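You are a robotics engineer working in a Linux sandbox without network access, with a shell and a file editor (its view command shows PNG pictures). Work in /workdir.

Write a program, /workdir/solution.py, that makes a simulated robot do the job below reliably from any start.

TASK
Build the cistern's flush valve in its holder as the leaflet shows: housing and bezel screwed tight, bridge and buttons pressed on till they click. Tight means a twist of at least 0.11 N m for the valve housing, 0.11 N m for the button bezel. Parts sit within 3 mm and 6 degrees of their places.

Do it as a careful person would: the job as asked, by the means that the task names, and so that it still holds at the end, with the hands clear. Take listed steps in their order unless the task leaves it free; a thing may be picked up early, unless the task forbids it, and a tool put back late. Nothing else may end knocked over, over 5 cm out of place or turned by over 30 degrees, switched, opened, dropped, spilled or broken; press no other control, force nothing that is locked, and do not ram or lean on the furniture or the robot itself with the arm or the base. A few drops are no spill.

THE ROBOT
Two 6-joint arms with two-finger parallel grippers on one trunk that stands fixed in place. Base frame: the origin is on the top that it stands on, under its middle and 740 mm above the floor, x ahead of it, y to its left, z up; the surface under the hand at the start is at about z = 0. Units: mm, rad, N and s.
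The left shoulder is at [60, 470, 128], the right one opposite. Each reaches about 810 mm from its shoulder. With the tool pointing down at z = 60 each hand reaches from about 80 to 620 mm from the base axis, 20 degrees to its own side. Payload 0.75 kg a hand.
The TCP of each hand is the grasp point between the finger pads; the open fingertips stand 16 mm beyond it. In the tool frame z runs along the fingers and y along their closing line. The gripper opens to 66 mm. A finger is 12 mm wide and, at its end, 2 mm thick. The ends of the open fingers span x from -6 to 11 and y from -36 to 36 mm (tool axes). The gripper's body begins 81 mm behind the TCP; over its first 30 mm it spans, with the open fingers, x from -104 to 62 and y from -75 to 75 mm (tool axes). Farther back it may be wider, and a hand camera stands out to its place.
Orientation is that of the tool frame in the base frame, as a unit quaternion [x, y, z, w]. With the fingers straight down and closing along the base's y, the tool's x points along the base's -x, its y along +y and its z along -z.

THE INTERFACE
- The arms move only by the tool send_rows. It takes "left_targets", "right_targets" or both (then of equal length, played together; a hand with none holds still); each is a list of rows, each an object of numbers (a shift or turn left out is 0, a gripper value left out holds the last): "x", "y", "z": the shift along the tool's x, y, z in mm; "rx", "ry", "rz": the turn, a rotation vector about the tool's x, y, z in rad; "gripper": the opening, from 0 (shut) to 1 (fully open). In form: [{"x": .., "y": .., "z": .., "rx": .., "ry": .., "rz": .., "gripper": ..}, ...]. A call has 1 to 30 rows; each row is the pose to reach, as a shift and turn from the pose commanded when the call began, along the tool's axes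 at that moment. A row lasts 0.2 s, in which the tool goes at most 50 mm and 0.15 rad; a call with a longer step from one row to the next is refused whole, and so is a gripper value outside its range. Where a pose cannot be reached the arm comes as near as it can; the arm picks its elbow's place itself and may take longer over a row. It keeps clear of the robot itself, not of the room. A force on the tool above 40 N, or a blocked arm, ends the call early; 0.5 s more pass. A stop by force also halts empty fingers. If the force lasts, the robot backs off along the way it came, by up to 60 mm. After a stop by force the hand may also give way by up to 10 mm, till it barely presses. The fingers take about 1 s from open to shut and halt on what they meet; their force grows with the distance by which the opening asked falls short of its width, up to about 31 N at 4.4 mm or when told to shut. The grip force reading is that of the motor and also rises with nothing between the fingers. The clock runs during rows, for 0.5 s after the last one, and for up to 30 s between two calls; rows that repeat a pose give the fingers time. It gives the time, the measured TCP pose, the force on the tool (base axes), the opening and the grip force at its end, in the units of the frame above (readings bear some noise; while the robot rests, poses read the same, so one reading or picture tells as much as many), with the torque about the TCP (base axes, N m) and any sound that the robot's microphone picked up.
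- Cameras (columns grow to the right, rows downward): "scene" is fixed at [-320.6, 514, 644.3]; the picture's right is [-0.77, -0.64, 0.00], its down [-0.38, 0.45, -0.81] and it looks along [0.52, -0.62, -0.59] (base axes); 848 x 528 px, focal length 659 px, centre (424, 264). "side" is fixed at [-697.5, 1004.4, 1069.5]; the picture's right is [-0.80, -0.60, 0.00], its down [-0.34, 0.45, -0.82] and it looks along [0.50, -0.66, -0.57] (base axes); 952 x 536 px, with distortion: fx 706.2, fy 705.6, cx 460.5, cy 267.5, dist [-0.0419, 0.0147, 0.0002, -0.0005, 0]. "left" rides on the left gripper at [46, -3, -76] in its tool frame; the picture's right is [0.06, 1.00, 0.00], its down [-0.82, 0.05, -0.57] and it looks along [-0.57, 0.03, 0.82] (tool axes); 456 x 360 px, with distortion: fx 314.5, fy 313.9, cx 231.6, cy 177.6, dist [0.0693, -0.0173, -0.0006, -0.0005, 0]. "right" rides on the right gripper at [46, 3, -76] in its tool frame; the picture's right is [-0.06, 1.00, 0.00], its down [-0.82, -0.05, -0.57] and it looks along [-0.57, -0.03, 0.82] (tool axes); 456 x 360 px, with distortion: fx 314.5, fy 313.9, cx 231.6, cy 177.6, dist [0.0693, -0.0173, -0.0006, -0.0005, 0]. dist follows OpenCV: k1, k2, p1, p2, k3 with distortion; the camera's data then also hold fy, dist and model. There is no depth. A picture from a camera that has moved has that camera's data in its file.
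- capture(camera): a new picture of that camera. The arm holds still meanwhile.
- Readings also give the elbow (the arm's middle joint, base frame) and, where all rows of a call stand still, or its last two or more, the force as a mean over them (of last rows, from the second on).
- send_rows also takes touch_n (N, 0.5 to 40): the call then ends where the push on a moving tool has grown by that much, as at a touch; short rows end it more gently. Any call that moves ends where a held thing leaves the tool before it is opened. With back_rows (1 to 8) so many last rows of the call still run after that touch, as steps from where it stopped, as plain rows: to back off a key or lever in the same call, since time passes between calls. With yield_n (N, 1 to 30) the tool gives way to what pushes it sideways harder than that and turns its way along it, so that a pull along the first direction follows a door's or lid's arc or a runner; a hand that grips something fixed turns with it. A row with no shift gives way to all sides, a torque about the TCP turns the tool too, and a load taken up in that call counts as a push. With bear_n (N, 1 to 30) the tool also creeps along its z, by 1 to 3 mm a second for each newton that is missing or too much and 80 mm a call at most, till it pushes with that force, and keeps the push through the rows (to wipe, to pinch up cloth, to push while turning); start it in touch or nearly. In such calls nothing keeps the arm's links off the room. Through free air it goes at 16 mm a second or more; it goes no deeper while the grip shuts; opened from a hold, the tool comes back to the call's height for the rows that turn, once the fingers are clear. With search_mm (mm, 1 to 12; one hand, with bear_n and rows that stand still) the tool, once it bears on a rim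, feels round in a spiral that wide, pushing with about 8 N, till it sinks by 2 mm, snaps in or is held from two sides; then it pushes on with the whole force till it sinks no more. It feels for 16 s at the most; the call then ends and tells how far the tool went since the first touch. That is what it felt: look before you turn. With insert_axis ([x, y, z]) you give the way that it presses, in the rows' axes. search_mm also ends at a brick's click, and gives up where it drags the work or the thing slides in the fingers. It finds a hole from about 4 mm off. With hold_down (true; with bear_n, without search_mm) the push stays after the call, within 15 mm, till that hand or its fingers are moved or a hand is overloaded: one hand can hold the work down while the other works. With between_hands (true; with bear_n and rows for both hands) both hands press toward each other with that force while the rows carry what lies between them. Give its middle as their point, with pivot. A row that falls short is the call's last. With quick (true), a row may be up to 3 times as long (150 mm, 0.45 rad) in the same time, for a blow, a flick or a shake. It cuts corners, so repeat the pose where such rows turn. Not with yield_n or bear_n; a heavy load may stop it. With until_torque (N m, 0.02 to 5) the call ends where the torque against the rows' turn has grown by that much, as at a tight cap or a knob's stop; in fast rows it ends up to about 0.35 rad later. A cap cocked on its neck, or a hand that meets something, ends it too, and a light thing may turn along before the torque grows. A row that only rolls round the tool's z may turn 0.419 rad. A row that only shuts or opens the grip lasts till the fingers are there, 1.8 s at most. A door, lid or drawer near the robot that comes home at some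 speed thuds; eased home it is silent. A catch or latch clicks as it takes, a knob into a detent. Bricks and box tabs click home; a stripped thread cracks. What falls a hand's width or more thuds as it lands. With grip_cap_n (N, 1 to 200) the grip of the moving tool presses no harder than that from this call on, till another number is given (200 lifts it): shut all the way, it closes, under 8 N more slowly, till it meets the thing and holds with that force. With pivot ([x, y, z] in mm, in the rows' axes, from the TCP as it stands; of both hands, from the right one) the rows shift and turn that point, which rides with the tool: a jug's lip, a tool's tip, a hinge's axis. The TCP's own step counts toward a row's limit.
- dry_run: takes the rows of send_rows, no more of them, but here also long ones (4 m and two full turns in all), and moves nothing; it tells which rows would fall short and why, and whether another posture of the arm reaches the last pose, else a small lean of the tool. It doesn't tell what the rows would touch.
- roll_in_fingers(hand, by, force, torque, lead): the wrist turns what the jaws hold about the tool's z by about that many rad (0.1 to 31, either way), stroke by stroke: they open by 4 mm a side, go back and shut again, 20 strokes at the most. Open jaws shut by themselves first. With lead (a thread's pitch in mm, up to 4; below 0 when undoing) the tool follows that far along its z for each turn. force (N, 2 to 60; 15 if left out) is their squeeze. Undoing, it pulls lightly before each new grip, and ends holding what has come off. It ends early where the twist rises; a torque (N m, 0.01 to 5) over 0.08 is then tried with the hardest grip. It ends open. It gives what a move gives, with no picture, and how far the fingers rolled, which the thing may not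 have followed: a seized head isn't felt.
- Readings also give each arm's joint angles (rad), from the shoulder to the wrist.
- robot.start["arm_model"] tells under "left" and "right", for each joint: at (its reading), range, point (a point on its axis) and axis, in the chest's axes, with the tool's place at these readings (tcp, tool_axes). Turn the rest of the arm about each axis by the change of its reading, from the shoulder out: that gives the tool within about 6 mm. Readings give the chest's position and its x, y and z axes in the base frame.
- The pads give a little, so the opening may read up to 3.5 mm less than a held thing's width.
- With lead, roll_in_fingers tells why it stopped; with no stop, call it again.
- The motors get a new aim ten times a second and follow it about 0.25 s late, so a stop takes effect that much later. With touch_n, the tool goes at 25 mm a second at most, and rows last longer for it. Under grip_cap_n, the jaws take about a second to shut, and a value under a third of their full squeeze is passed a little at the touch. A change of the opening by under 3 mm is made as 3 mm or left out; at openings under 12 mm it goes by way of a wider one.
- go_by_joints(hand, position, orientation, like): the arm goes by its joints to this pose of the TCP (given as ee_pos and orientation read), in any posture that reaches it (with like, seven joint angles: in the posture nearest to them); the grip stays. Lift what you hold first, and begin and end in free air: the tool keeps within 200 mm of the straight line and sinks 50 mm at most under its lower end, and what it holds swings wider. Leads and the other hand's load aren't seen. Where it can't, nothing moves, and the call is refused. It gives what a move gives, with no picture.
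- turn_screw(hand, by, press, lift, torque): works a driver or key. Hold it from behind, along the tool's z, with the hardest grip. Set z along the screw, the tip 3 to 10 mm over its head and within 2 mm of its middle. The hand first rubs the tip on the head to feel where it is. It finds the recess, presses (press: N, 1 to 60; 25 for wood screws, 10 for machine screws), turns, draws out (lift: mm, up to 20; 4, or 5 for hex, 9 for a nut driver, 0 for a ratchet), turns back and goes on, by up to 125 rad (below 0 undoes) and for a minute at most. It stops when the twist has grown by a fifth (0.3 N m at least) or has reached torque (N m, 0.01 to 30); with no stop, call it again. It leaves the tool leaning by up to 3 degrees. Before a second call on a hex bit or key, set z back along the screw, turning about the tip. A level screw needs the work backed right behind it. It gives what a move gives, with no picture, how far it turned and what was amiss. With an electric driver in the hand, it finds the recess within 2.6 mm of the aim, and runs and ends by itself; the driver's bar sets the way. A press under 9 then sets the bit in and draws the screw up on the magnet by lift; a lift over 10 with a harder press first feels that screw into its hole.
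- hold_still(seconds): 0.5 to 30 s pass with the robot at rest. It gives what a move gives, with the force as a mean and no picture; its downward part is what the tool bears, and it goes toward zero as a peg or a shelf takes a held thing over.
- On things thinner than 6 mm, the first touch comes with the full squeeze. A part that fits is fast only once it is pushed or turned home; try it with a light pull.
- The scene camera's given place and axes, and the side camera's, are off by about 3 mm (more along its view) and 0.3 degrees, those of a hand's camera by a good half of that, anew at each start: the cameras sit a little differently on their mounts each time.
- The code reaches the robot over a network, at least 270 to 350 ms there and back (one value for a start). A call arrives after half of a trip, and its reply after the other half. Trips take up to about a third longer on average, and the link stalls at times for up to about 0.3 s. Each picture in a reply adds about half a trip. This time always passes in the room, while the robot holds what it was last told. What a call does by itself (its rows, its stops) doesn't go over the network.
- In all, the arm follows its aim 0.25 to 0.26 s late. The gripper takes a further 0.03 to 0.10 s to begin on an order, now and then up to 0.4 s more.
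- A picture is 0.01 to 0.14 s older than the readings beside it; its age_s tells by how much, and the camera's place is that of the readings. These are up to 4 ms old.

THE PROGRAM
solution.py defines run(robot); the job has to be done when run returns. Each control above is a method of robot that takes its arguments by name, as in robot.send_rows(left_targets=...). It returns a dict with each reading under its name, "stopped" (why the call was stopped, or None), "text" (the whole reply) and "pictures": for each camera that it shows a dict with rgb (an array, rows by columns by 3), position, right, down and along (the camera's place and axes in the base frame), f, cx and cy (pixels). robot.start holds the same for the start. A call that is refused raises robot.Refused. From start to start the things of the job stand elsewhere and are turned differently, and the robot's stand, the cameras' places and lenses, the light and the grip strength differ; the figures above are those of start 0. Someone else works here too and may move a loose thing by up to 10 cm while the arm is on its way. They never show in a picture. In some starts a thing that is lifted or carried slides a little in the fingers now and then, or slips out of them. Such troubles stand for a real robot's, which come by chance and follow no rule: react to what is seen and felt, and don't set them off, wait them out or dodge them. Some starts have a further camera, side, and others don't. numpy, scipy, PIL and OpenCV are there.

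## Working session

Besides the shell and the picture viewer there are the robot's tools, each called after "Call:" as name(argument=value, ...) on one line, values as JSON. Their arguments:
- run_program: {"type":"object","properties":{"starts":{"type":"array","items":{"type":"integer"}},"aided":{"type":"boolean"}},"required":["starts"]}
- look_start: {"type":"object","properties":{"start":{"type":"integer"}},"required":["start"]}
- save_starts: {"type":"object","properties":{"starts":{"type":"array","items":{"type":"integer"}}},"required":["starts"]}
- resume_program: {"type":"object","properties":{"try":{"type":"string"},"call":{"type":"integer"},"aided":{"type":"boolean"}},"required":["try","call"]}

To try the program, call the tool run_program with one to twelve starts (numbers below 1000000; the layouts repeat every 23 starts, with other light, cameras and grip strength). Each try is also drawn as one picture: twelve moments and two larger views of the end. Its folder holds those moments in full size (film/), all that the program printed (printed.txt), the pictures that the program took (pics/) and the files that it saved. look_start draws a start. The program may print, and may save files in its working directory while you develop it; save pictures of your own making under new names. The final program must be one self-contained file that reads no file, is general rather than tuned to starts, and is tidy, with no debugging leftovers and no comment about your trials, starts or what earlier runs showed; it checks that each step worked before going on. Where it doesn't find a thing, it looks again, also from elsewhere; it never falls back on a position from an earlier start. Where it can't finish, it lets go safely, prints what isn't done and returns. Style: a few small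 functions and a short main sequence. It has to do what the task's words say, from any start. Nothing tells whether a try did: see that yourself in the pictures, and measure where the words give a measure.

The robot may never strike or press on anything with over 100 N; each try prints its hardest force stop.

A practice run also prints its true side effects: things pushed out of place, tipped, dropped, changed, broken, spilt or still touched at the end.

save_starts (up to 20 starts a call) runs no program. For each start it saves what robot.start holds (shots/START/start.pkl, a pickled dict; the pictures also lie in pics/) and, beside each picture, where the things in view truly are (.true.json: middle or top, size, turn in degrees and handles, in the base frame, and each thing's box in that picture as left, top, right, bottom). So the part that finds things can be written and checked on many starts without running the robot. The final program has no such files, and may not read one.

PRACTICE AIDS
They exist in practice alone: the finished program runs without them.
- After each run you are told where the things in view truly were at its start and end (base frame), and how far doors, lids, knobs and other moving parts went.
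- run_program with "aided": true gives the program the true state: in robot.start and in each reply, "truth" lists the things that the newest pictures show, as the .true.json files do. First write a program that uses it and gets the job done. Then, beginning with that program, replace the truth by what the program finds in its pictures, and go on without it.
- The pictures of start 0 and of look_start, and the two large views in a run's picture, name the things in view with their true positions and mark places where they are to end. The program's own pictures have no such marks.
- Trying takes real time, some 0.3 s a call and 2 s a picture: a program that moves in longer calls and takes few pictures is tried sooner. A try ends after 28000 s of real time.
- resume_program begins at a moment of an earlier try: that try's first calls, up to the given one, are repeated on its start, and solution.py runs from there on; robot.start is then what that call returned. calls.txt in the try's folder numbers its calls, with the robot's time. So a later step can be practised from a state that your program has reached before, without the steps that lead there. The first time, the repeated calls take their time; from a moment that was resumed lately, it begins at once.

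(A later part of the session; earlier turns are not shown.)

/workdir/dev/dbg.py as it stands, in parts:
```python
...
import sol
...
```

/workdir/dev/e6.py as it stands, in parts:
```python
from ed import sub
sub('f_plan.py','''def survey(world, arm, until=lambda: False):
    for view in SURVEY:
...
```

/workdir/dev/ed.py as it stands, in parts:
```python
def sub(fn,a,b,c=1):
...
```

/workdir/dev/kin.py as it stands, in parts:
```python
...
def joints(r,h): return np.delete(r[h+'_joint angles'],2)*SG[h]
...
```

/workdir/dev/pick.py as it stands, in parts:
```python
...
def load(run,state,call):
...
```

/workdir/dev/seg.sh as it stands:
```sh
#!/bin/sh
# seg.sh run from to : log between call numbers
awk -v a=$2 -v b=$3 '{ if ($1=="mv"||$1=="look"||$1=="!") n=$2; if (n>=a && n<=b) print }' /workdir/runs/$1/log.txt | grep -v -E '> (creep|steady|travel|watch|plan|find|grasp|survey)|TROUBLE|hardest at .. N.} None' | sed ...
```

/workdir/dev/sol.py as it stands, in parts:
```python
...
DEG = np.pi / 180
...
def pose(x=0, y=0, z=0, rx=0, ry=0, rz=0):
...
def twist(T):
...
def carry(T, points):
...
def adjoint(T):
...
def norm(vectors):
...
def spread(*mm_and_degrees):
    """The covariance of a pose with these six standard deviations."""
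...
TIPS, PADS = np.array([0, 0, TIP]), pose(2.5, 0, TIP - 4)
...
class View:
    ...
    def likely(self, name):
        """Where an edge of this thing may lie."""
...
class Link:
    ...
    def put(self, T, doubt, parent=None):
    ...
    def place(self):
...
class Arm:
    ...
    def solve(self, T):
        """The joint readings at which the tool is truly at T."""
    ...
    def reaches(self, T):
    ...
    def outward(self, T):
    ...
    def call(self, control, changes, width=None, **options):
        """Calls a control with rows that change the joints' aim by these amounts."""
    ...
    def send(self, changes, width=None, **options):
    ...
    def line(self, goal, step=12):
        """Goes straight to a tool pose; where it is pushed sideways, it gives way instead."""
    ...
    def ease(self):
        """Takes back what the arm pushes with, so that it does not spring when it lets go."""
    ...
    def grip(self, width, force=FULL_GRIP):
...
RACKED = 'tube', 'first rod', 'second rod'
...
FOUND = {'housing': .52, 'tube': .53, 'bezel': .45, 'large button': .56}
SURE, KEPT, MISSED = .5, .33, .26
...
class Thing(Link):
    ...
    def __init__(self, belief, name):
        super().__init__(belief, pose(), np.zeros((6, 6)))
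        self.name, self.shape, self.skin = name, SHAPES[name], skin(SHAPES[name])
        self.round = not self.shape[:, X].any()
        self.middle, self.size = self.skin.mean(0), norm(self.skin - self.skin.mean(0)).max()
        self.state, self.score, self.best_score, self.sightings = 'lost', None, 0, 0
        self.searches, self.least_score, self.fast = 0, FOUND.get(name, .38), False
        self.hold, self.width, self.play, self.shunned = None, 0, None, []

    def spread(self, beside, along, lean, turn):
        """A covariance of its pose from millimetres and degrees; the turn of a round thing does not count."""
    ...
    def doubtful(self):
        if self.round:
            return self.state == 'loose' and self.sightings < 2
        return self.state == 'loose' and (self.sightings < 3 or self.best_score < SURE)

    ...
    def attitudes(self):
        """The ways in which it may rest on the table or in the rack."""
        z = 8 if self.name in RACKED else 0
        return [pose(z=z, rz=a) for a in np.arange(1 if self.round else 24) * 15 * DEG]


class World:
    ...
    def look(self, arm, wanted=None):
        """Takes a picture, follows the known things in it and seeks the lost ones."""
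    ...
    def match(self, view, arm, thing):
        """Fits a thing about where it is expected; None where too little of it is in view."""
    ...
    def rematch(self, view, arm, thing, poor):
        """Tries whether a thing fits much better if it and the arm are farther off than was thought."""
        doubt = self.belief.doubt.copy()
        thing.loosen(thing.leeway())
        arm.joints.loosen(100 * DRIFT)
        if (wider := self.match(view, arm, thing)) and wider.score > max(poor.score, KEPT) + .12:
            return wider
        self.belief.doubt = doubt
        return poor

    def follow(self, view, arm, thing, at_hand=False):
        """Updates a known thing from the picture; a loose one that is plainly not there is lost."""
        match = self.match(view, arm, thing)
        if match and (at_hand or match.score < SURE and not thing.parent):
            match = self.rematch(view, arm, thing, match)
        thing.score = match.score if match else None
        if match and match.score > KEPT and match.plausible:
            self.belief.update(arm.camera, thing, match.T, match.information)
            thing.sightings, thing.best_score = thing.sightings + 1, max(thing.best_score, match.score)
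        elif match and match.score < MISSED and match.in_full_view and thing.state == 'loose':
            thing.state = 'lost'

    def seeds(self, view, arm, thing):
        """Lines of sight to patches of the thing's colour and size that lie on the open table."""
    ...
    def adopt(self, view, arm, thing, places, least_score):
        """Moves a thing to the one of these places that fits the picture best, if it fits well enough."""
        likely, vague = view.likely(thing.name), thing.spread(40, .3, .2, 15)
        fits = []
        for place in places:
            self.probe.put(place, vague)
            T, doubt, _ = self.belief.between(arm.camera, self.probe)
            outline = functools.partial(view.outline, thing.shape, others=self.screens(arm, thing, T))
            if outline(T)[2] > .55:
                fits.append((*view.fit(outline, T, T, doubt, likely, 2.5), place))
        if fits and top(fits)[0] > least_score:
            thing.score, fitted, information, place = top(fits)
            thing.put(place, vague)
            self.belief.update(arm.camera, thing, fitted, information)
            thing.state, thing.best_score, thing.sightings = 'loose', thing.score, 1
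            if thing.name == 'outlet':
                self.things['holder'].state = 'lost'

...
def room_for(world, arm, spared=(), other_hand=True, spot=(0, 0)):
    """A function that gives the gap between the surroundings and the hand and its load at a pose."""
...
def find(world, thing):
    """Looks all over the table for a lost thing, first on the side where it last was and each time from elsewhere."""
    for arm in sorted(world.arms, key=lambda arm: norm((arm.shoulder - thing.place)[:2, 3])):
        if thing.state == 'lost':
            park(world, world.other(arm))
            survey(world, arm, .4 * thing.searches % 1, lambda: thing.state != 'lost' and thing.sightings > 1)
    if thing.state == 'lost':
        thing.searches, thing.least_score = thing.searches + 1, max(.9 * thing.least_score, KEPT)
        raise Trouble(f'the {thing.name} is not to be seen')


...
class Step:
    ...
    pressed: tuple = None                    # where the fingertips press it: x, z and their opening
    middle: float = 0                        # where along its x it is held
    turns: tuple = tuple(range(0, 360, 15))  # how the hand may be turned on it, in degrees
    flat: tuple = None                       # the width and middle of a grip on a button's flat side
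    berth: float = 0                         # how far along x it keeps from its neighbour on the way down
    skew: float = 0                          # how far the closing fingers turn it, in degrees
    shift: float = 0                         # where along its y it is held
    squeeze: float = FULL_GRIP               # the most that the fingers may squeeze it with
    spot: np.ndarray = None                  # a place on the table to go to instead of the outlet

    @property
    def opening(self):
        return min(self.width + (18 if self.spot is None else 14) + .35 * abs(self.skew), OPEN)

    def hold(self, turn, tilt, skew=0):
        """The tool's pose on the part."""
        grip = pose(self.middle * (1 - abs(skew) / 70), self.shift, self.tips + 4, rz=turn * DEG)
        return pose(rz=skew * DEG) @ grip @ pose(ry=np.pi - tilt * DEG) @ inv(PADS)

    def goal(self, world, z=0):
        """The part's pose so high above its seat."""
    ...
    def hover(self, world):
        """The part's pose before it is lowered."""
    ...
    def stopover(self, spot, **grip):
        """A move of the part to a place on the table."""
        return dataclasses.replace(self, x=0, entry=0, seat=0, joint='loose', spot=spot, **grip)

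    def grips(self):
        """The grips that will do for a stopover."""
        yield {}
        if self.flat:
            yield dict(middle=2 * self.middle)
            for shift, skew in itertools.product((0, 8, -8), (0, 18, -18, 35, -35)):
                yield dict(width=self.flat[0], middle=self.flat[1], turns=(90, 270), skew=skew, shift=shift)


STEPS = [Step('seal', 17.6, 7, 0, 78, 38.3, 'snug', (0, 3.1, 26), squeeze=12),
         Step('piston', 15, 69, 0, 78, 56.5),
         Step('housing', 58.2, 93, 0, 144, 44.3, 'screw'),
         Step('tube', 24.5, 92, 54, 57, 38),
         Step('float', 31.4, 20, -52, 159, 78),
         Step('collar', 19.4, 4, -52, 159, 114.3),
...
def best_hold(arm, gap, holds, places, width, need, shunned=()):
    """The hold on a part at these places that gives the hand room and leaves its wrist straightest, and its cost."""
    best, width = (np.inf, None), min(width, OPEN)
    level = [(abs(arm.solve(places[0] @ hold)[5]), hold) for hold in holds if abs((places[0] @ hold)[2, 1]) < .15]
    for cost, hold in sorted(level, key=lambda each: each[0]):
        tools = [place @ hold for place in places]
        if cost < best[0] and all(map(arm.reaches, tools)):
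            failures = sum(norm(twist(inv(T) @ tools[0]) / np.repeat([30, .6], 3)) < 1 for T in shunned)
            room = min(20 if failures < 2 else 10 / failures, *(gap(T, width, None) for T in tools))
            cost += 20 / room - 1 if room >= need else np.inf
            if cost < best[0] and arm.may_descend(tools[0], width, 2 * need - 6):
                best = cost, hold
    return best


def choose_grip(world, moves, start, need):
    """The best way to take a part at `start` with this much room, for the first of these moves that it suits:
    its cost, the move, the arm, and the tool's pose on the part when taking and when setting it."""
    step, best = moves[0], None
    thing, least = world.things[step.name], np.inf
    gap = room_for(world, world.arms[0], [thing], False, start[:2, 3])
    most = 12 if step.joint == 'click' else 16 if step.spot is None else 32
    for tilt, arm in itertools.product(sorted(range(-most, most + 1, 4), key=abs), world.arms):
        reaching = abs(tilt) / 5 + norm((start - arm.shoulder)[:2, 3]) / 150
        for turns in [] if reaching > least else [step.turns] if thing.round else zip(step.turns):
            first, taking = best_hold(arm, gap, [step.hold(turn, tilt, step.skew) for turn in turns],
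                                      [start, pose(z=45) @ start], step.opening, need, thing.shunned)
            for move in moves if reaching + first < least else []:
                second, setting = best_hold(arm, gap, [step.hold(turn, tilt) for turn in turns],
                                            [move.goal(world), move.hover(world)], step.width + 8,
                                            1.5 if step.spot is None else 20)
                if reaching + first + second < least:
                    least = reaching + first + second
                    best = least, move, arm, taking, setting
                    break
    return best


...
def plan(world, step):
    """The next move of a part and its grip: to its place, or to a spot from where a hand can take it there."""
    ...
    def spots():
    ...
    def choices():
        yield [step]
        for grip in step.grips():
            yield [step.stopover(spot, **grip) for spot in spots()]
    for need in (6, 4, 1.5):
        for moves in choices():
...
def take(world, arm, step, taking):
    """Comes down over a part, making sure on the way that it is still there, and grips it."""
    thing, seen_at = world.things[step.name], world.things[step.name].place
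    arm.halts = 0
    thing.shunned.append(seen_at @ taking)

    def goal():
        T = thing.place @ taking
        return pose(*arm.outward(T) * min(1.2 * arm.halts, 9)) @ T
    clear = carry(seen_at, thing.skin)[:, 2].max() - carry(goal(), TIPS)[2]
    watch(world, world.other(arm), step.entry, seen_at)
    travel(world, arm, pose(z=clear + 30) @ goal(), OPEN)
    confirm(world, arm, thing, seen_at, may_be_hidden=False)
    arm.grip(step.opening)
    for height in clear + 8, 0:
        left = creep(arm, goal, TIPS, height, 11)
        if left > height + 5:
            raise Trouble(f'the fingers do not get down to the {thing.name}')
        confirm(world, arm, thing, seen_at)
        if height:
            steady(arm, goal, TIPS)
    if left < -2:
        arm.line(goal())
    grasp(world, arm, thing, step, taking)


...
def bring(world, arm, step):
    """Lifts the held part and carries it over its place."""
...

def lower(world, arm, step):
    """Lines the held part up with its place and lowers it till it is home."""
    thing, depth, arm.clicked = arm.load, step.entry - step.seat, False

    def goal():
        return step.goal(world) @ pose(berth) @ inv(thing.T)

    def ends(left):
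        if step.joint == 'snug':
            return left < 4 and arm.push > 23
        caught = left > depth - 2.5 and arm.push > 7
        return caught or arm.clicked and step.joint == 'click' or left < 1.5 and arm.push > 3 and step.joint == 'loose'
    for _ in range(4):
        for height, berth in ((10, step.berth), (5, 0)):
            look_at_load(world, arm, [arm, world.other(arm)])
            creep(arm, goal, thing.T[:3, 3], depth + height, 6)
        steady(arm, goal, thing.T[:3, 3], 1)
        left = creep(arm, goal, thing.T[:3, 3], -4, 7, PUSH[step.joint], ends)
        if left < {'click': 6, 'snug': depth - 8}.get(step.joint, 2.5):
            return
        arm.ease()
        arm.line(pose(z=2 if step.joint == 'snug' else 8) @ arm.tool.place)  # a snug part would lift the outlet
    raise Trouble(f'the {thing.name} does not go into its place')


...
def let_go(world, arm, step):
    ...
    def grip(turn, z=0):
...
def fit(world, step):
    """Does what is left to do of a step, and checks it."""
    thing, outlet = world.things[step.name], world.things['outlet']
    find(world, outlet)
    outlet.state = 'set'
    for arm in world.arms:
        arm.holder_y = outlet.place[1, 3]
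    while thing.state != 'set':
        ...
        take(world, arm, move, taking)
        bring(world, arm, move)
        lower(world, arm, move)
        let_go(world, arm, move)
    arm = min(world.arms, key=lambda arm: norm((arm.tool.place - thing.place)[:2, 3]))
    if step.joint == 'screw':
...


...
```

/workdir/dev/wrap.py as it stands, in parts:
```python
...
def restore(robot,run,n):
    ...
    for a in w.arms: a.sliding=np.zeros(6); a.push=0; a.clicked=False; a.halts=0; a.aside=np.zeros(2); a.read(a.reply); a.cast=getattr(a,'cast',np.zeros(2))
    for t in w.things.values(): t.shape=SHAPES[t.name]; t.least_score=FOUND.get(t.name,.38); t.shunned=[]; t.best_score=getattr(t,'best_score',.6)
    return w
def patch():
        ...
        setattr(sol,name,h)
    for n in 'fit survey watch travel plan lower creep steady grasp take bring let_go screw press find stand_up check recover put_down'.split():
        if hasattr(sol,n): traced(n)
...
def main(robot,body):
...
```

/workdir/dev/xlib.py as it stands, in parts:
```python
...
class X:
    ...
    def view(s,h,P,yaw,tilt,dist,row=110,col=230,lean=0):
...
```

```bash
cd /workdir/dev; sh seg.sh 040_start213 336 385 | cut -c1-140; sh seg.sh 040_start122 766 776 | cut -c1-160; grep -h chosen ../runs/040_start122/log.txt | tail -5
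```

```text
358r tip[0.4 -0.8 43.8] F [1 -1 1] M0.01 w65 
 L359 r collar loose 0.61 [-328.3 123.8 0.4 -0.0 0.0 -87.1] true[-328 126] z[0 14] tilt 0 yaw 20 
360r tip[0.2 -0.7 43.4] F [0 0 -1] M-0.05 w37 
361r tip[-0.4 0.6 32.4] F [1 -1 1] M0.06 w37 
362r tip[-0.7 0.4 22.3] F [0 -1 -0] M-0.00 w37 
 L363 r collar loose 0.54 [-328.3 123.8 0.3 -0.0 0.0 -87.1] true[-328 126] z[0 14] tilt 0 yaw 20 
364r tip[0.5 -0.7 21.5] F [-1 1 0] M-0.03 w37 
365r tip[0.5 0.3 10.2] F [0 -1 2] M-0.09 w37 
366r tip[0.0 0.9 3.2] F [0 -1 1] M0.01 w37 
 L367 r collar loose 0.47 [-328.3 123.8 0.3 -0.0 0.0 -87.1] true[-328 126] z[0 14] tilt 0 yaw 20 
368r tip[-0.1 1.0 3.2] F [0 0 1] M-0.02 w18 
 > bring collar #368 t=596
369r [-326.9 123.9 47.4 -1.0 -0.2 17.9] F [-1 1 -10] M-0.04 w18 
 L370 r collar held - [-327.5 123.9 47.7 -1.0 -0.3 17.9] grip[-0.9 0.0 0.8 0.0 -0.1] true[-327 126] z[47 62] tilt 1 yaw 20 
371r [-52.0 -0.5 174.5 0.7 0.1 0.1] F [0 1 -0] M-0.01 w18 
 > lower collar #371 t=603
 L372 r collar held - [-52.5 -0.4 174.2 0.8 0.0 0.2] grip[-0.9 0.0 0.8 0.0 -0.1] true[-52 -0] z[174 188] tilt 1 yaw 2 
 L373 l collar held 0.50 [-53.0 -0.3 174.6 1.1 -0.0 0.1] grip[-1.5 0.0 1.2 0.0 0.1] true[-52 -0] z[174 188] tilt 1 yaw 2 
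374r [-52.2 0.4 165.7 0.6 -0.5 -0.5] F [0 -1 -1] M-0.00 w18 
 L375 r collar held - [-52.4 1.1 165.2 0.6 -0.5 -0.4] grip[-1.4 0.0 1.2 0.0 0.1] true[-52 1] z[165 179] tilt 1 yaw 2 
 L376 l collar held 0.52 [-53.0 1.2 165.1 0.2 -0.5 -0.4] grip[-2.1 0.1 1.1 0.0 -0.3] true[-52 1] z[165 179] tilt 1 yaw 2 
377r [-52.4 0.4 163.3 0.0 -0.1 -0.0] F [0 -1 0] M0.02 w18 
378r [-51.8 0.1 159.5 -0.2 0.1 0.2] F [-1 -1 0] M-0.05 w18 
379r [-51.6 0.0 157.2 -0.6 0.2 -0.0] F [0 -1 9] M0.05 w18 
380r [-51.7 0.1 157.1 -0.6 0.0 -0.0] F [0 -1 -0] M0.00 w18 
381r [-51.2 -0.1 164.5 -0.6 0.0 -0.0] F [0 -1 -7] M-0.01 w18 
 L382 r collar held - [-51.4 0.3 164.3 -0.6 -0.0 -0.0] grip[-2.1 0.1 1.1 0.0 -0.3] true[-49 0] z[164 178] tilt 0 yaw 2 
 L383 l collar held 0.53 [-52.1 0.3 164.4 -0.7 -0.0 -0.0] grip[-2.8 0.2 1.1 0.0 -0.4] true[-49 0] z[164 178] tilt 0 yaw 2 
 L384 r collar held - [-52.1 0.4 164.4 -0.7 -0.0 -0.0] grip[-2.8 0.2 1.1 0.0 -0.4] true[-49 0] z[164 178] tilt 0 yaw 2 
 L385 l collar held 0.54 [-52.5 0.4 164.3 -0.9 -0.1 -0.0] grip[-3.2 0.2 1.1 0.1 -0.5] true[-49 0] z[164 178] tilt 0 yaw 2 
766r tip[-390.9 -37.7 228.1] F [0 -1 -3] M0.05 w54 
 chosen [ 30. -240. 0. 0. -0. -92.8] ['right', (32, 180), (32, 180)] 40.8 -5 0 0
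 > take #767 t=1072
768l tip[-569.5 -54.5 150.9] F [-1 5 1] M-0.04 w66 
 ! 769 send_rows {} stopped in row 23 (right hand): the arm was blocked (arm near the robot's body); the commanded pose is now the measured one
769r tip[-9.2 6.3 73.4] F [0 0 -2] M-0.03 w65 
Fitting the small button: the right arm was stopped: stopped in row 23 (right hand): the arm was blocked (arm near the robot's body); the commanded pose is now 
> recover #769 t=1079
770l tip[-569.9 -55.0 150.3] F [-1 2 -3] M0.08 w66 
771l tip[-569.9 -55.0 150.3] F [0 1 -4] M0.01 w66 
772l tip[-569.9 -55.0 150.3] F [0 2 -3] M-0.01 w66 
773l tip[-570.3 -55.3 182.3] F [1 -4 -6] M0.07 w66 
774r tip[-9.1 6.5 73.5] F [0 0 -2] M-0.04 w65 
775r tip[-9.1 6.5 73.5] F [0 1 -2] M-0.06 w65 
776r tip[-8.8 7.8 102.0] F [1 0 -12] M-0.03 w65 
> fit #776 t=1090
 chosen [ 30. -240. 0. 0. -0. -92.8] ['right', (32, 180), (32, 180)] 40.8 -5 0 0
 > take #776 t=1090
   chosen [  30.  -240.     0.     0.    -0.   -92.8] ['right', (32, 180), (32, 180)] 40.8 -5 0 0
   chosen [  30.  -240.     0.     0.    -0.   -92.8] ['right', (32, 180), (32, 180)] 40.8 -5 0 0
   chosen None ['right', (0, 180), (0, 180)]
   chosen [  70.  -240.     0.     0.    -0.   -92.6] ['right', (8, 180), (8, 180)] 41.6 6 0 0
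   chosen None ['right', (0, 180), (0, 180)]
```

```bash
cd /workdir/dev; sh seg.sh 040_start213 386 474 | grep -E 'L[0-9]+ l|Fit|> (let|put|rec|fit)|chosen' | cut -c1-140; python - <<'E'
import cv2,numpy as np
ims=[cv2.imread(f'/workdir/runs/040_start213/ov/{n:04d}.jpg') for n in (375,376,385)]
a=ims[0][130:310,130:330]; 
out=[cv2.resize(a,None,fx=2.5,fy=2.5,interpolation=cv2.INTER_CUBIC)]+[cv2.resize(i,(570,450)) for i in ims[1:2]]
cv2.imwrite('m.png',np.hstack(out))
E
cat > t22.py <<'E'
"""error of the held part's estimate (relative to the outlet) at the last look before insertion, and the number of tries"""
import re,glob,collections,numpy as np,sys
D=collections.defaultdict(list); MID={'bridge':4.7,'small button':-12.05,'large button':9.1}
for fn in sorted(f for a in sys.argv[1:] for f in glob.glob(f'/workdir/runs/{a}_*/log.txt')):
    looks=None
    for l in open(fn):
        if '> lower' in l: looks=[]
        if looks is not None and (m:=re.match(r' look (\d+) (.) (.*?) held (\S+) \[(.*?)\] grip\[(.*?)\](.*)',l)):
            v=np.array(m[5].split(),float); T=[np.array(t.split(),float) for t in re.findall(r'true\[(.*?)\]',m[7])]
            looks.append((m[3],v,min(T,key=lambda t:np.linalg.norm(t-v[:2]))-v[:2]-[MID.get(m[3],0),0] if T else None))
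        if looks and re.match(r'\s*> (let_go|recover)',l):
            if looks[0][1][2]>50 and len(looks)>3 and looks[3][2] is not None: D[looks[0][0]].append((*looks[3][2],len(looks)//4,fn.split('/')[3]))
            looks=None
for n,L in D.items():
    a=np.array([x[:3] for x in L]); print(f'{n:13s}',len(L),'mean',a[:,:2].mean(0).round(1),'sd',a[:,:2].std(0).round(1),'retries',[(x[3].replace('start',''),int(x[2])) for x in L if x[2]>1])
E
python t22.py '03[3-9]' 040
```

```text
 L392 l collar held 0.43 [-49.7 -0.3 158.5 -0.9 -0.1 0.0] grip[-3.2 0.2 2.0 0.2 -0.4] true[-48 0] z[156 175] tilt 14 yaw 6 
 L394 l collar held 0.45 [-49.7 -0.2 158.6 -0.7 -0.1 -0.0] grip[-3.2 0.2 2.3 0.3 -0.2] true[-48 0] z[156 175] tilt 14 yaw 6 
 L404 l collar held 0.45 [-48.8 -0.3 161.1 -1.0 0.1 -0.2] grip[-3.3 0.2 2.6 0.4 0.3] true[-48 0] z[159 177] tilt 12 yaw 6 
 L406 l collar held 0.45 [-48.7 -0.2 161.2 -0.8 0.1 -0.2] grip[-3.2 0.2 2.8 0.5 0.5] true[-48 0] z[159 177] tilt 12 yaw 6 
Fitting the collar: the collar does not go into its place.
> recover collar #414 t=656
 > put_down collar #424 t=670
 L429 l collar held - [-125.1 55.8 16.7 0.2 0.1 120.4] grip[-3.0 0.2 2.8 0.5 0.5] true[-126 59] z[14 33] tilt 12 yaw 128 
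 L433 l collar held - [-126.9 57.9 9.1 -0.1 0.1 119.9] grip[-3.0 0.2 2.8 0.5 0.5] true[-128 61] z[6 25] tilt 12 yaw 127 
 > let_go collar #436 t=690
> fit collar #439 t=695
 chosen None ['right', (0, -105), (0, 0)]
 L456 l collar held 0.49 [-51.6 2.2 176.9 0.1 0.1 0.0] grip[1.3 0.0 1.4 0.0 -0.3] true[-52 3] z[176 190] tilt 0 yaw 116 
 L459 l collar held 0.56 [-52.2 0.5 169.2 -0.5 0.1 0.1] grip[0.7 0.0 1.6 0.0 -0.8] true[-51 1] z[169 183] tilt 0 yaw 116 
 > let_go collar #469 t=741
 L473 l collar set - [-52.0 0.0 114.3 0.0 0.0 0.0] true[-51 0] z[114 128] tilt 0 yaw 115 
> fit bridge #474 t=747
 chosen None ['left', (0, -165), (0, -165)]
seal          38 mean [ 0.5 -0.1] sd [0.6 0.5] retries []
piston        32 mean [1.3 0.1] sd [0.6 0.5] retries []
housing       32 mean [1.  0.2] sd [0.6 0.5] retries []
tube          31 mean [-1.3 -0.2] sd [0.6 0.5] retries []
float         31 mean [ 0.3 -0.2] sd [0.5 0.4] retries [('039_187', 3)]
collar        32 mean [ 0.  -0.1] sd [0.8 0.6] retries [('040_213', 4)]
bridge        31 mean [0.3 0.1] sd [0.6 0.4] retries []
first rod     31 mean [ 0.6 -0.1] sd [0.5 0.5] retries []
second rod    32 mean [0.5 0. ] sd [0.4 0.4] retries []
bezel         31 mean [0.5 0.4] sd [0.5 0.4] retries []
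small button  32 mean [ 0.5 -0.1] sd [0.9 0.9] retries []
large button  37 mean [ 0.1 -0.3] sd [0.6 0.5] retries [('039_122', 4), ('039_122', 4), ('039_122', 4), ('039_122', 4), ('039_122', 4), ('039_122', 4)]
```

View /workdir/dev/m.png

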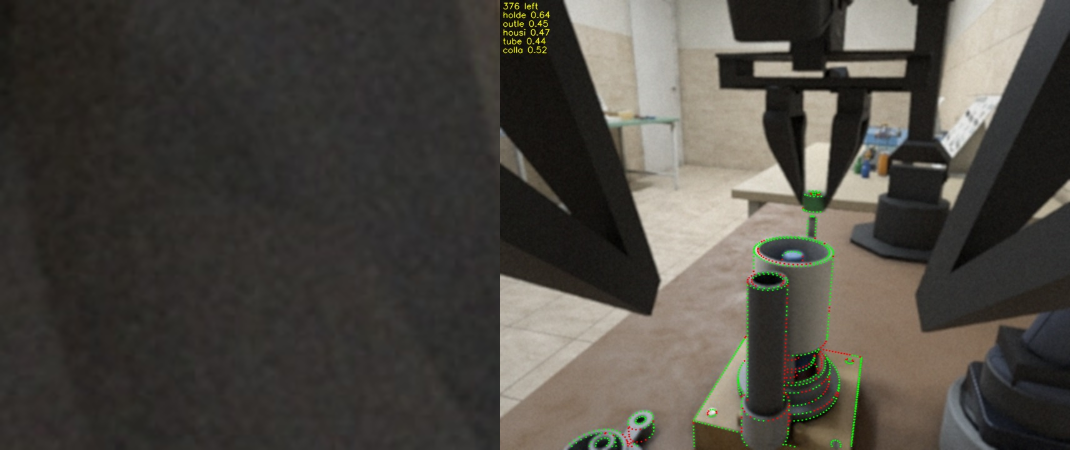

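```bash
cd /workdir/dev; cat > /workdir/solution.py <<'F'
import sys; sys.path.insert(0,'/workdir/dev')
import wrap, sol
from sol import *
def body(robot):
    w=wrap.restore(robot,'040_start209',620); arm=w.arms[1]; step=STEPS[10]; t=w.things[step.name]
    gap=room_for(w,w.arms[0],[t],False,t.place[:2,3])
    def ok(T,m,slant):
        T=pose(*-m*arm.outward(T))@T; U=pose(*slant*100*arm.outward(T))@pose(z=100)@T
        way=[*np.linspace(arm.joints.read,arm.solve(U),5)[1:],*np.linspace(arm.solve(U),arm.solve(T),6)[1:]]
        return 'short' not in arm.call(robot.dry_run,way-arm.joints.read)['text']
    def margin(T,slant):
        lo,hi=-24,24
        for _ in range(4):
            m=(lo+hi)/2
            if ok(T,m,slant): lo=m
            else: hi=m
        return lo
    for g in step.grips():
        if g.get('shift',0) or g.get('skew',0)>0: continue
        s=step.stopover(pose(),**g); arm.grip(s.opening)
        for turn in s.turns:
            out=''
            for tilt in (-40,-32,-24,-16,16,24,32,40):
                T=t.place@s.hold(turn,tilt,s.skew)
                if T[:3,2]@arm.outward(T)<0:
                    out+=f' | {tilt}: '+(f'gap {gap(T,s.opening,None):.0f}/{gap(pose(z=45)@T,s.opening,None):.0f} v {margin(T,0):.0f} s {margin(T,.5):.0f}' if arm.reaches(T) else 'x')
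            print(g.get('middle'),g.get('skew'),turn,out)
def run(robot):
    wrap.main(robot, body)
F
```

```text
(no output)
```

Call:
resume_program(try="040_start209", call=620, aided=true)

```text
start 209: the program ran to its end; ended at 1057 s after 277 calls; force stops 0; side effects: none; picture: runs/041_start209/film.png
truly, at the start (base frame, mm): rubber seal middle [117.0, 111.0, 9.0], turned -64.0 degrees; valve piston middle [18.0, 129.0, 44.0], turned -98.0 degrees; overflow tube middle [170.0, -242.0, 63.0], turned -90.0 degrees; float middle [144.0, 185.0, 18.0], turned -92.0 degrees; stop collar middle [178.0, 363.0, 7.0], turned -96.0 degrees; push rod middle [170.0, -152.0, 30.0], turned -90.0 degrees; push rod middle [170.0, -192.0, 30.0], turned -90.0 degrees; valve housing middle [99.0, 257.0, 55.0], turned -81.0 degrees; valve bridge middle [56.0, -170.0, 17.0], turned -89.0 degrees; button bezel middle [228.0, -310.0, 22.0], turned -52.0 degrees; large flush button middle [29.0, -281.0, 11.0], turned -76.0 degrees; small flush button middle [45.0, -348.0, 11.0], turned -128.0 degrees; leaflet middle [356.0, 2.0, 133.0], turned -93.0 degrees; valve outlet middle [130.0, -5.0, 81.0], turned -90.0 degrees
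truly, at the end (base frame, mm): rubber seal middle [131.0, 0.0, 47.0], turned 94.0 degrees; valve piston middle [131.0, -1.0, 100.0], turned -117.0 degrees; overflow tube middle [128.0, -54.0, 93.0], turned -64.0 degrees; float middle [134.0, 51.0, 96.0], turned -114.0 degrees; stop collar middle [134.0, 51.0, 121.0], turned -145.0 degrees; push rod middle [132.0, 10.0, 174.0], turned -97.0 degrees; push rod middle [130.0, -10.0, 174.0], turned -60.0 degrees; valve housing middle [131.0, 0.0, 93.0], turned -82.0 degrees; valve bridge middle [131.0, -5.0, 157.0], turned -94.0 degrees; button bezel middle [131.0, 0.0, 184.0], turned -39.0 degrees; large flush button middle [29.0, -281.0, 11.0], turned -76.0 degrees; small flush button middle [45.0, -348.0, 11.0], turned -128.0 degrees; valve outlet middle [131.0, -6.0, 81.0], turned -94.0 degrees; leaflet middle [356.0, 2.0, 133.0], turned -93.0 degrees
```

```bash
cd /workdir/dev; grep -v ' mv ' ../runs/041_start209/log.txt | cut -c1-200
```

```text
None None 0  | 16: gap 1/17 v -24 s -24 | 24: gap 3/25 v -18 s -18 | 32: gap 3/31 v -12 s -12 | 40: gap 2/33 v -9 s -9
None None 180  | -40: gap 3/32 v -12 s -9 | -32: gap 3/31 v -12 s -9 | -24: gap 3/27 v -12 s -12 | -16: gap 3/20 v -24 s -24
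-10 None 0  | 16: gap 1/18 v -24 s -21 | 24: gap 3/29 v -12 s -12 | 32: gap 3/35 v -9 s -6 | 40: gap 3/37 v -6 s -3
-10 None 180  | -40: gap 3/36 v -6 s -3 | -32: gap 3/35 v -6 s -6 | -24: gap 3/31 v -9 s -6 | -16: gap 3/25 v -18 s -18
-12 0 90  | 16: gap 4/22 v -24 s -24 | 24: gap 4/31 v -18 s -18 | 32: gap 4/37 v -12 s -12 | 40: gap 4/41 v -9 s -9
-12 0 270  | -40: gap 4/42 v -9 s -6 | -32: gap 4/38 v -9 s -9 | -24: gap 4/33 v -15 s -15 | -16: gap 4/27 v -24 s -21
-12 -18 90  | 16: gap 0/15 v -21 s -21 | 24: gap 0/26 v -12 s -12 | 32: x | 40: x
-12 -18 270  | -40: gap 2/41 v -9 s -6 | -32: gap 2/41 v -9 s -6 | -24: gap 3/36 v -9 s -6 | -16: gap 3/23 v -15 s -15
-12 -35 90  | 16: x | 24: x | 32: x | 40: x
-12 -35 270  | -40: gap 5/44 v -6 s 0 | -32: gap 5/44 v -3 s -3 | -24: gap 5/35 v -6 s -3 | -16: gap 4/21 v -6 s -6
real time 76 cpu 2
```

```bash
cd /workdir/dev; cat > x1.sh <<'G'
cat > /workdir/solution.py <<F
import sys; sys.path.insert(0,'/workdir/dev')
import wrap, sol
from sol import *
def body(robot):
    w=wrap.restore(robot,'040_start209',620); step=dataclasses.replace(STEPS[10],squeeze=$1); t=w.things[step.name]
    move,arm,taking,t.hold=sol.plan(w,step)
    sol.take(w,arm,move,taking); w.look(arm)
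    for z in (3,0,0,0,0,0,0):
        arm.line(pose(z=z)@arm.tool.place); arm.send([np.zeros(6)]*6); w.look(arm)
    for force in $2:
        arm.grip(0,force)
        for _ in range(4): arm.send([np.zeros(6)]*6); w.look(arm)
def run(robot):
    wrap.main(robot, body)
F
G
sh x1.sh 6 '(12,200)'
```

```text
(no output)
```

Call:
resume_program(try="040_start209", call=620, aided=true)

```text
start 209: the program ran to its end; ended at 1192 s after 385 calls; force stops 0; side effects: ut flush small is still touched; picture: runs/042_start209/film.png
truly, at the start (base frame, mm): rubber seal middle [117.0, 111.0, 9.0], turned -64.0 degrees; valve piston middle [18.0, 129.0, 44.0], turned -98.0 degrees; overflow tube middle [170.0, -242.0, 63.0], turned -90.0 degrees; float middle [144.0, 185.0, 18.0], turned -92.0 degrees; stop collar middle [178.0, 363.0, 7.0], turned -96.0 degrees; push rod middle [170.0, -152.0, 30.0], turned -90.0 degrees; push rod middle [170.0, -192.0, 30.0], turned -90.0 degrees; valve housing middle [99.0, 257.0, 55.0], turned -81.0 degrees; valve bridge middle [56.0, -170.0, 17.0], turned -89.0 degrees; button bezel middle [228.0, -310.0, 22.0], turned -52.0 degrees; large flush button middle [29.0, -281.0, 11.0], turned -76.0 degrees; small flush button middle [45.0, -348.0, 11.0], turned -128.0 degrees; leaflet middle [356.0, 2.0, 133.0], turned -93.0 degrees; valve outlet middle [130.0, -5.0, 81.0], turned -90.0 degrees
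truly, at the end (base frame, mm): rubber seal middle [131.0, 0.0, 47.0], turned 94.0 degrees; valve piston middle [131.0, -1.0, 100.0], turned -117.0 degrees; overflow tube middle [128.0, -54.0, 93.0], turned -64.0 degrees; float middle [134.0, 51.0, 96.0], turned -114.0 degrees; stop collar middle [134.0, 51.0, 121.0], turned -145.0 degrees; push rod middle [132.0, 10.0, 174.0], turned -97.0 degrees; push rod middle [130.0, -10.0, 174.0], turned -60.0 degrees; valve housing middle [131.0, 0.0, 93.0], turned -82.0 degrees; valve bridge middle [131.0, -5.0, 157.0], turned -94.0 degrees; button bezel middle [131.0, 0.0, 184.0], turned -39.0 degrees; large flush button middle [29.0, -281.0, 11.0], turned -76.0 degrees; small flush button middle [47.0, -344.0, 15.0], turned -149.0 degrees; valve outlet middle [131.0, -6.0, 81.0], turned -94.0 degrees; leaflet middle [356.0, 2.0, 133.0], turned -93.0 degrees
```

```bash
cd /workdir/dev; grep chosen ../runs/042_start209/log.txt; awk '/> grasp/{p=1} p' ../runs/042_start209/log.txt | grep -v '^ *!' | sed -E 's/ +/ /g; s/small button//' | cut -c1-150 | awk '/mv/{last=$0; if(!n++) print; next} {print last " || " $0}' | sed -E 's/part\[[^]]*\]//; s/grip\[[^]]*\]//' | cut -c1-170 | head -24
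```

```text
   chosen [  70.  -160.     0.     0.    -0.   -93.9] ['right', (28, 72), (28, 90)] 17.3 -12 -18 -8
 ||  > grasp  #964 t=1136
 mv 965 r 3 tip[-16.9 -9.0 13.9] F [-1 1 1] M-0.02 w 17.4 {'grip_cap_n': 6}
 mv 965 r 3 tip[-16.9 -9.0 13.9] F [-1 1 1] M-0.02 w 17.4 {'grip_cap_n': 6} ||  look 966 r  held 0.40 [359.6 -69.9 0.9 -2.2 0.5 -48.6]  true[351 -58] z[0 22] tilt 0 yaw -
 mv 968 r 6  F [1 -1 -8] M0.05 w 15.2  ||  look 969 r  held 0.14 [357.0 -70.8 6.5 -1.2 0.9 -48.9]  true[349 -60] z[0 29] tilt 8 yaw -54 
 mv 971 r 6  F [1 -1 -8] M0.02 w 15.2  ||  look 972 r  held 0.15 [357.0 -70.8 6.5 -1.2 0.9 -48.9]  true[349 -60] z[0 29] tilt 8 yaw -54 
 mv 974 r 6  F [1 -1 -8] M0.01 w 15.2  ||  look 975 r  held 0.14 [357.0 -70.8 6.4 -1.2 0.9 -48.8]  true[349 -60] z[0 29] tilt 8 yaw -54 
 mv 977 r 6  F [1 -1 -8] M0.05 w 15.2  ||  look 978 r  held 0.15 [357.0 -70.9 6.4 -1.2 0.9 -48.8]  true[349 -60] z[0 29] tilt 8 yaw -54 
 mv 980 r 6  F [1 -0 -6] M0.05 w 15.2  ||  look 981 r  held 0.14 [357.0 -70.9 6.4 -1.2 0.9 -48.8]  true[349 -60] z[0 29] tilt 8 yaw -54 
 mv 983 r 6  F [1 -0 -7] M0.03 w 15.2  ||  look 984 r  held 0.14 [357.0 -70.9 6.4 -1.2 0.9 -48.8]  true[349 -60] z[0 29] tilt 8 yaw -54 
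 mv 986 r 6  F [1 -1 -7] M0.01 w 15.2  ||  look 987 r  held 0.16 [357.0 -70.9 6.4 -1.2 0.9 -48.8]  true[349 -60] z[0 29] tilt 8 yaw -54 
 mv 989 r 6  F [0 -1 -9] M0.03 w 14.7  ||  look 990 r  held 0.14 [356.8 -71.3 6.6 -1.2 0.9 -48.7]  true[349 -60] z[0 29] tilt 8 yaw -54 
 mv 991 r 6  F [0 -0 -8] M-0.00 w 14.7  ||  look 992 r  held 0.13 [356.8 -71.3 6.6 -1.2 0.9 -48.7]  true[349 -60] z[0 29] tilt 8 yaw -54 
 mv 993 r 6  F [0 -0 -8] M-0.00 w 14.7  ||  look 994 r  held 0.14 [356.8 -71.3 6.6 -1.2 0.9 -48.7]  true[349 -60] z[0 29] tilt 8 yaw -54 
 mv 995 r 6  F [0 -0 -7] M-0.00 w 14.7  ||  look 996 r  held 0.12 [356.8 -71.3 6.6 -1.2 0.9 -48.7]  true[349 -60] z[0 29] tilt 8 yaw -54 
 mv 998 r 6  F [1 -1 -10] M0.03 w 14.1  ||  look 999 r  held 0.10 [356.5 -71.1 6.7 -1.1 0.8 -48.8]  true[349 -60] z[0 29] tilt 8 yaw -55 
 mv 1000 r 6  F [1 -1 -10] M0.05 w 14.1  ||  look 1001 r  held 0.10 [356.5 -71.1 6.7 -1.1 0.8 -48.8]  true[349 -60] z[0 29] tilt 8 yaw -55 
 mv 1002 r 6  F [1 -1 -9] M0.03 w 14.1  ||  look 1003 r  held 0.10 [356.5 -71.1 6.7 -1.1 0.8 -48.8]  true[349 -60] z[0 29] tilt 8 yaw -55 
 mv 1004 r 6  F [1 -1 -10] M0.04 w 14.1  ||  look 1005 r  held 0.10 [356.5 -71.1 6.7 -1.1 0.8 -48.8]  true[349 -60] z[0 29] tilt 8 yaw -55 
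 mv 1004 r 6  F [1 -1 -10] M0.04 w 14.1  || real time 192 cpu 6
```

```bash
cd /workdir/dev; sed -n '1,75p' src/a_geo.py; grep -n "spread(" src/*.py | cut -c1-160
```

```text
"""Builds the cistern's flush valve in its holder, in the leaflet's order.

Every part is a small model of rings and boxes. The hand cameras fit these models to the edges
that they see, and one Kalman filter turns the fits into the places of the parts and the errors
of both arms. One hand sets a part while the other watches it. Units: mm, rad, N, N m.
"""
import collections
import contextlib
import dataclasses
import functools
import itertools

import cv2
import numpy as np
from scipy.spatial.transform import Rotation

DEG = np.pi / 180


# ---------------------------------------------------------------- poses

def pose(x=0, y=0, z=0, rx=0, ry=0, rz=0):
    T = np.eye(4)
    T[:3, :3] = cv2.Rodrigues(np.array([rx, ry, rz], float))[0]
    T[:3, 3] = x, y, z
    return T


def twist(T):
    return np.r_[T[:3, 3], Rotation.from_matrix(T[:3, :3]).as_rotvec()]


inv = np.linalg.inv


def carry(T, points):
    return np.asarray(points) @ T[:3, :3].T + T[:3, 3]


def adjoint(T):
    R = T[:3, :3]
    return np.block([[R, np.cross(T[:3, 3], R.T).T], [0 * R, R]])


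def norm(vectors):
    return np.sqrt(np.einsum('...i,...i', vectors, vectors))


def top(scored):
    return max(scored, key=lambda each: each[0])


def spread(*mm_and_degrees):
    """The covariance of a pose with these six standard deviations."""
    return np.diag(np.square(np.multiply(mm_and_degrees, [1, 1, 1, DEG, DEG, DEG])))


# ---------------------------------------------------------------- shapes

X, Y, RADIUS, BORE, FOOT, TOP, BEVEL, X0, X1, HALF_Y = range(10)


def ring(radius, foot, top, bore=0, x=0, y=0, bevel=0, xs=(-999, 999), half_y=999):
    """An upright, perhaps hollow cylinder, cut to a range of x and y about its axis."""
    return [x, y, radius, bore, foot, top, bevel, *xs, half_y]


def box(x0, x1, y0, y1, foot, top):
    dx, dy = abs(x1 - x0) / 2, abs(y1 - y0) / 2
    return ring(1.02 * np.hypot(dx, dy), foot, top, 0, (x0 + x1) / 2, (y0 + y1) / 2, 0, (-dx, dx), dy)


def rim(solid, angles, radius, z):
    x = solid[X] + np.clip(radius * np.cos(angles), solid[X0], solid[X1])
    y = solid[Y] + np.clip(radius * np.sin(angles), -solid[HALF_Y], solid[HALF_Y])
src/a_geo.py:53:def spread(*mm_and_degrees):
src/c_filter.py:58:        return inv(A) @ B, slope @ self.doubt @ slope.T + spread(.1, .1, .1, .1, .1, .1), slope
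src/d_arm.py:6:SHAKE = spread(.25, .25, .25, .08, .08, .08)
src/d_arm.py:21:        self.base = Link(belief, self.shoulder, spread(4, 4, 4, .4, .4, .4))
src/d_arm.py:24:        self.camera = Link(belief, self.mount, spread(1.5, 2.5, 2.5, .17, .17, .17), self.tool)
src/e_world.py:27:    def spread(self, beside, along, lean, turn):
src/e_world.py:29:        return spread(beside, beside, along, lean, lean, .1 if self.round else turn)
src/e_world.py:35:        return self.spread(3, 5, 2, 8) if self.parent else self.spread(3.5, .3, .2, 2)
src/e_world.py:103:            holder.put(outlet.T, spread(1, 1, .3, .3, .3, 1.5) + self.belief.doubt[outlet.states, outlet.states] * 4)
src/e_world.py:221:        likely, vague = view.likely(thing.name), thing.spread(40, .3, .2, 15)
src/g_steps.py:182:    thing.play = lever @ spread(1.5, .3, 1.5, .5, 2, .1 if thing.round else 2) @ lever.T
src/g_steps.py:270:    doubt = thing.spread(1, 2.5, 1.5, 2)
src/g_steps.py:273:        outlet.loosen(outlet.spread(.4, .1, .2, 2))
src/g_steps.py:275:        thing.put(step.spot, thing.spread(3, .5, .3, 5))
src/g_steps.py:296:        thing.loosen(thing.spread(3, 8, 4, 5))
src/g_steps.py:345:        thing.put(pose(z=thing.T[2, 3]), thing.spread(.5, 1.7, .5, 0), thing.parent)
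src/g_steps.py:346:        thing.parent.loosen(thing.parent.spread(.4, .1, .1, 2))
src/g_steps.py:366:    thing.put(thing.T @ pose(z=step.seat - thing.T[2, 3]), thing.spread(1, 3, 1, 3), thing.parent)
src/g_steps.py:418:        thing.loosen(thing.spread(3, .1, .1, 5))
```

```bash
cd /workdir/dev; python - <<'E'
from ed import sub
sub('a_geo.py','''def norm(vectors):''','''def upright(T):
    return T[2, 2] > .8


def norm(vectors):''')
sub('e_world.py','''    def spread(self, beside, along, lean, turn):
        """A covariance of its pose from millimetres and degrees; the turn of a round thing does not count."""
        return spread(beside, beside, along, lean, lean, .1 if self.round else turn)
''','''    def spread(self, beside, height, lean, turn, place=None):
        """A covariance of its pose from millimetres and degrees; a round thing's turn counts only where it lies."""
        place = self.place if place is None else place
        if upright(place):
            return spread(beside, beside, height, lean, lean, .1 if self.round else turn)
        level = adjoint(pose(*self.middle, *-twist(place)[3:]))
        return level @ spread(beside, beside, height, lean + 2, lean + 2, turn) @ level.T
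''')
sub('e_world.py','''        """The ways in which it may rest on the table or in the rack."""
        z = 8 if self.name in RACKED else 0
        return [pose(z=z, rz=a) for a in np.arange(1 if self.round else 24) * 15 * DEG]
''','''        """The ways in which it may stand on the table or in the rack, or lie after a fall."""
        turns = [pose(rz=turn * DEG) for turn in range(0, 360, 15)]
        ways = [pose(z=8 * (self.name in RACKED)) @ turn for turn in turns[:1 if self.round else None]]
        for side in [pose(ry=np.pi / 2), pose(ry=-np.pi / 2)][:1 if self.round else None] * self.fallen:
            ways += [pose(z=-carry(side, self.skin)[:, 2].min()) @ turn @ side for turn in turns]
        return ways
''')
sub('e_world.py','''self.searches, self.least_score, self.fast = 0, FOUND.get(name, .38), False''','''self.searches, self.least_score, self.fast, self.fallen = 0, FOUND.get(name, .38), False, False''')
sub('e_world.py','''        likely, vague = view.likely(thing.name), thing.spread(40, .3, .2, 15)
        fits = []
        for place in places:
            self.probe.put(place, vague)
''','''        likely, vague = view.likely(thing.name), functools.partial(thing.spread, 40, .3, .2, 15)
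        fits = []
        for place in places:
            self.probe.put(place, vague(place))
''')
sub('e_world.py','''            thing.put(place, vague)''','''            thing.put(place, vague(place))''')
sub('e_world.py','''        if self.round:
            return self.state == 'loose' and self.sightings < 2''','''        if self.round and not self.fallen:
            return self.state == 'loose' and self.sightings < 2''')
sub('e_world.py','''wider.score > max(poor.score, KEPT) + .12''','''wider.score > max(poor.score * poor.plausible, KEPT) + .12''')
sub('f_plan.py','''        thing.searches, thing.least_score = thing.searches + 1, max(.9 * thing.least_score, KEPT)''','''        thing.searches, thing.least_score, thing.fallen = thing.searches + 1, max(.9 * thing.least_score, KEPT), True''')
sub('g_steps.py','''                thing.state = 'lost'
        arm.ease()''','''                thing.state = 'lost'
            thing.fallen = True
        arm.ease()''')
sub('g_steps.py','spread(1.5, .3, 1.5, .5, 2,','spread(.7, .3, 1.5, .5, 2,')
sub('g_steps.py','''        return dataclasses.replace(self, x=0, entry=0, seat=0, joint='loose', spot=spot, **grip)

    def grips(self):
        """The grips that will do for a stopover."""
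        yield {}
        if self.flat:
            yield dict(middle=2 * self.middle)
            for shift, skew in itertools.product((0, 8, -8), (0, 18, -18, 35, -35)):
                yield dict(width=self.flat[0], middle=self.flat[1], turns=(90, 270), skew=skew, shift=shift)
''','''        return dataclasses.replace(self, x=0, entry=0, seat=0, joint='loose', spot=spot, **grip)

    def drags(self, place):
        """Moves that only drag a button from its place, for which a poor grip will do."""
        for shift, skew in itertools.product((0, 7, -7, 13, -13), (0, 18, -18, 35, -35)) if self.flat else []:
            yield self.stopover(place, width=self.flat[0], middle=self.flat[1], turns=(90, 270),
                                skew=skew, shift=shift, dragged=True)
''')
sub('g_steps.py','''    spot: np.ndarray = None                  # a place on the table to go to instead of the outlet
''','''    spot: np.ndarray = None                  # a place on the table to go to instead of the outlet
    dragged: bool = False                    # whether it is dragged over the table instead of lifted
''')
sub('g_steps.py','''    most = 12 if step.joint == 'click' else 16 if step.spot is None else 32
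''','''    most = 12 if step.joint == 'click' else 52 if not upright(start) else 16 if step.spot is None else 32
''')
sub('g_steps.py','''            for move in moves if reaching + first < least else []:
                second, setting = best_hold(arm, gap, [step.hold(turn, tilt) for turn in turns],
                                            [move.goal(world), move.hover(world)], step.width + 8,
                                            1.5 if step.spot is None else 20)
''','''            for move in moves if reaching + first < least else []:
                holds, places = [step.hold(turn, tilt) for turn in turns], [move.goal(world), move.hover(world)]
                second, setting = ((0, holds[0]) if move.dragged else
                                   best_hold(arm, gap, holds, places, step.width + 8, 1.5 if step.spot is None else 20))
''')
sub('g_steps.py','''        for grip in step.grips():
            yield [step.stopover(spot, **grip) for spot in spots()]
''','''        for middle in sorted({step.middle, 2 * step.middle}, key=abs):
            yield [step.stopover(spot, middle=middle) for spot in spots()]
        yield from zip(step.drags(thing.place)) if upright(thing.place) else []
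''')
sub('g_steps.py','''    level = [(abs(arm.solve(places[0] @ hold)[5]), hold) for hold in holds if abs((places[0] @ hold)[2, 1]) < .15]
''','''    level = [(abs(arm.solve(T)[5]), hold) for hold in holds
             if abs((T := places[0] @ hold)[2, 1]) < .15 and carry(T @ PADS, [0, 0, 0])[2] > 3]
''')
sub('g_steps.py','''def lower(world, arm, step):''','''def drag(world, arm):
    """Drags the held part away from the arm's base, to where it has the most room; gives that spot."""
    gap, start = room_for(world, arm), arm.tool.place
    least, ends = min(gap(start) - 1, 4), [start]
    for turn in range(-75, 76, 15):
        way = [pose(*carry(pose(z=1, rz=turn * DEG), far * arm.outward(start))) @ start for far in range(8, 81, 8)]
        ends += itertools.takewhile(lambda T: gap(T) > least and arm.reaches(T), way)
    arm.line(max(ends, key=gap), step=5)
    x, y, *_, turn = twist(arm.load.place)
    return pose(x, y, rz=turn)


def lower(world, arm, step):''')
sub('g_steps.py','''        bring(world, arm, move)
        lower(world, arm, move)
        let_go(world, arm, move)
    arm = min''','''        if move.dragged:
            move.spot = drag(world, arm)
        else:
            bring(world, arm, move)
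            lower(world, arm, move)
        let_go(world, arm, move)
    arm = min''')
sub('g_steps.py','may_be_hidden=False)','may_be_hidden=not upright(seen_at))')
E
sed -i 's/carry(T @ PADS, \[0, 0, 0\])\[2\] > 3/(T @ PADS)[2, 3] > 3/' src/g_steps.py
sed -i "s/t.shunned=\[\]; t.best_score/t.shunned=[]; t.fallen=getattr(t,'fallen',False); t.best_score/; s/find stand_up check/find drag check/" wrap.py
sh mk.sh; sh res.sh 040_start209 620 10 12; awk 'length>120' sol.py
```

```text
(no output)
```

Call:
resume_program(try="040_start209", call=620, aided=true)

```text
start 209: the program ran to its end; ended at 1336 s after 541 calls; force stops 0; side effects: none; picture: runs/043_start209/film.png
truly, at the start (base frame, mm): rubber seal middle [117.0, 111.0, 9.0], turned -64.0 degrees; valve piston middle [18.0, 129.0, 44.0], turned -98.0 degrees; overflow tube middle [170.0, -242.0, 63.0], turned -90.0 degrees; float middle [144.0, 185.0, 18.0], turned -92.0 degrees; stop collar middle [178.0, 363.0, 7.0], turned -96.0 degrees; push rod middle [170.0, -152.0, 30.0], turned -90.0 degrees; push rod middle [170.0, -192.0, 30.0], turned -90.0 degrees; valve housing middle [99.0, 257.0, 55.0], turned -81.0 degrees; valve bridge middle [56.0, -170.0, 17.0], turned -89.0 degrees; button bezel middle [228.0, -310.0, 22.0], turned -52.0 degrees; large flush button middle [29.0, -281.0, 11.0], turned -76.0 degrees; small flush button middle [45.0, -348.0, 11.0], turned -128.0 degrees; leaflet middle [356.0, 2.0, 133.0], turned -93.0 degrees; valve outlet middle [130.0, -5.0, 81.0], turned -90.0 degrees
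truly, at the end (base frame, mm): rubber seal middle [131.0, 0.0, 47.0], turned 94.0 degrees; valve piston middle [131.0, -1.0, 100.0], turned -116.0 degrees; overflow tube middle [128.0, -54.0, 93.0], turned -63.0 degrees; float middle [134.0, 51.0, 96.0], turned -113.0 degrees; stop collar middle [134.0, 51.0, 121.0], turned -144.0 degrees; push rod middle [130.0, -11.0, 174.0], turned -60.0 degrees; valve housing middle [131.0, -1.0, 93.0], turned -82.0 degrees; valve bridge middle [131.0, -5.0, 157.0], turned -93.0 degrees; button bezel middle [131.0, -1.0, 184.0], turned -39.0 degrees; large flush button middle [130.0, -10.0, 207.0], turned -95.0 degrees; small flush button middle [132.0, 12.0, 207.0], turned -94.0 degrees; valve outlet middle [131.0, -6.0, 81.0], turned -93.0 degrees; leaflet middle [356.0, 2.0, 133.0], turned -93.0 degrees
```

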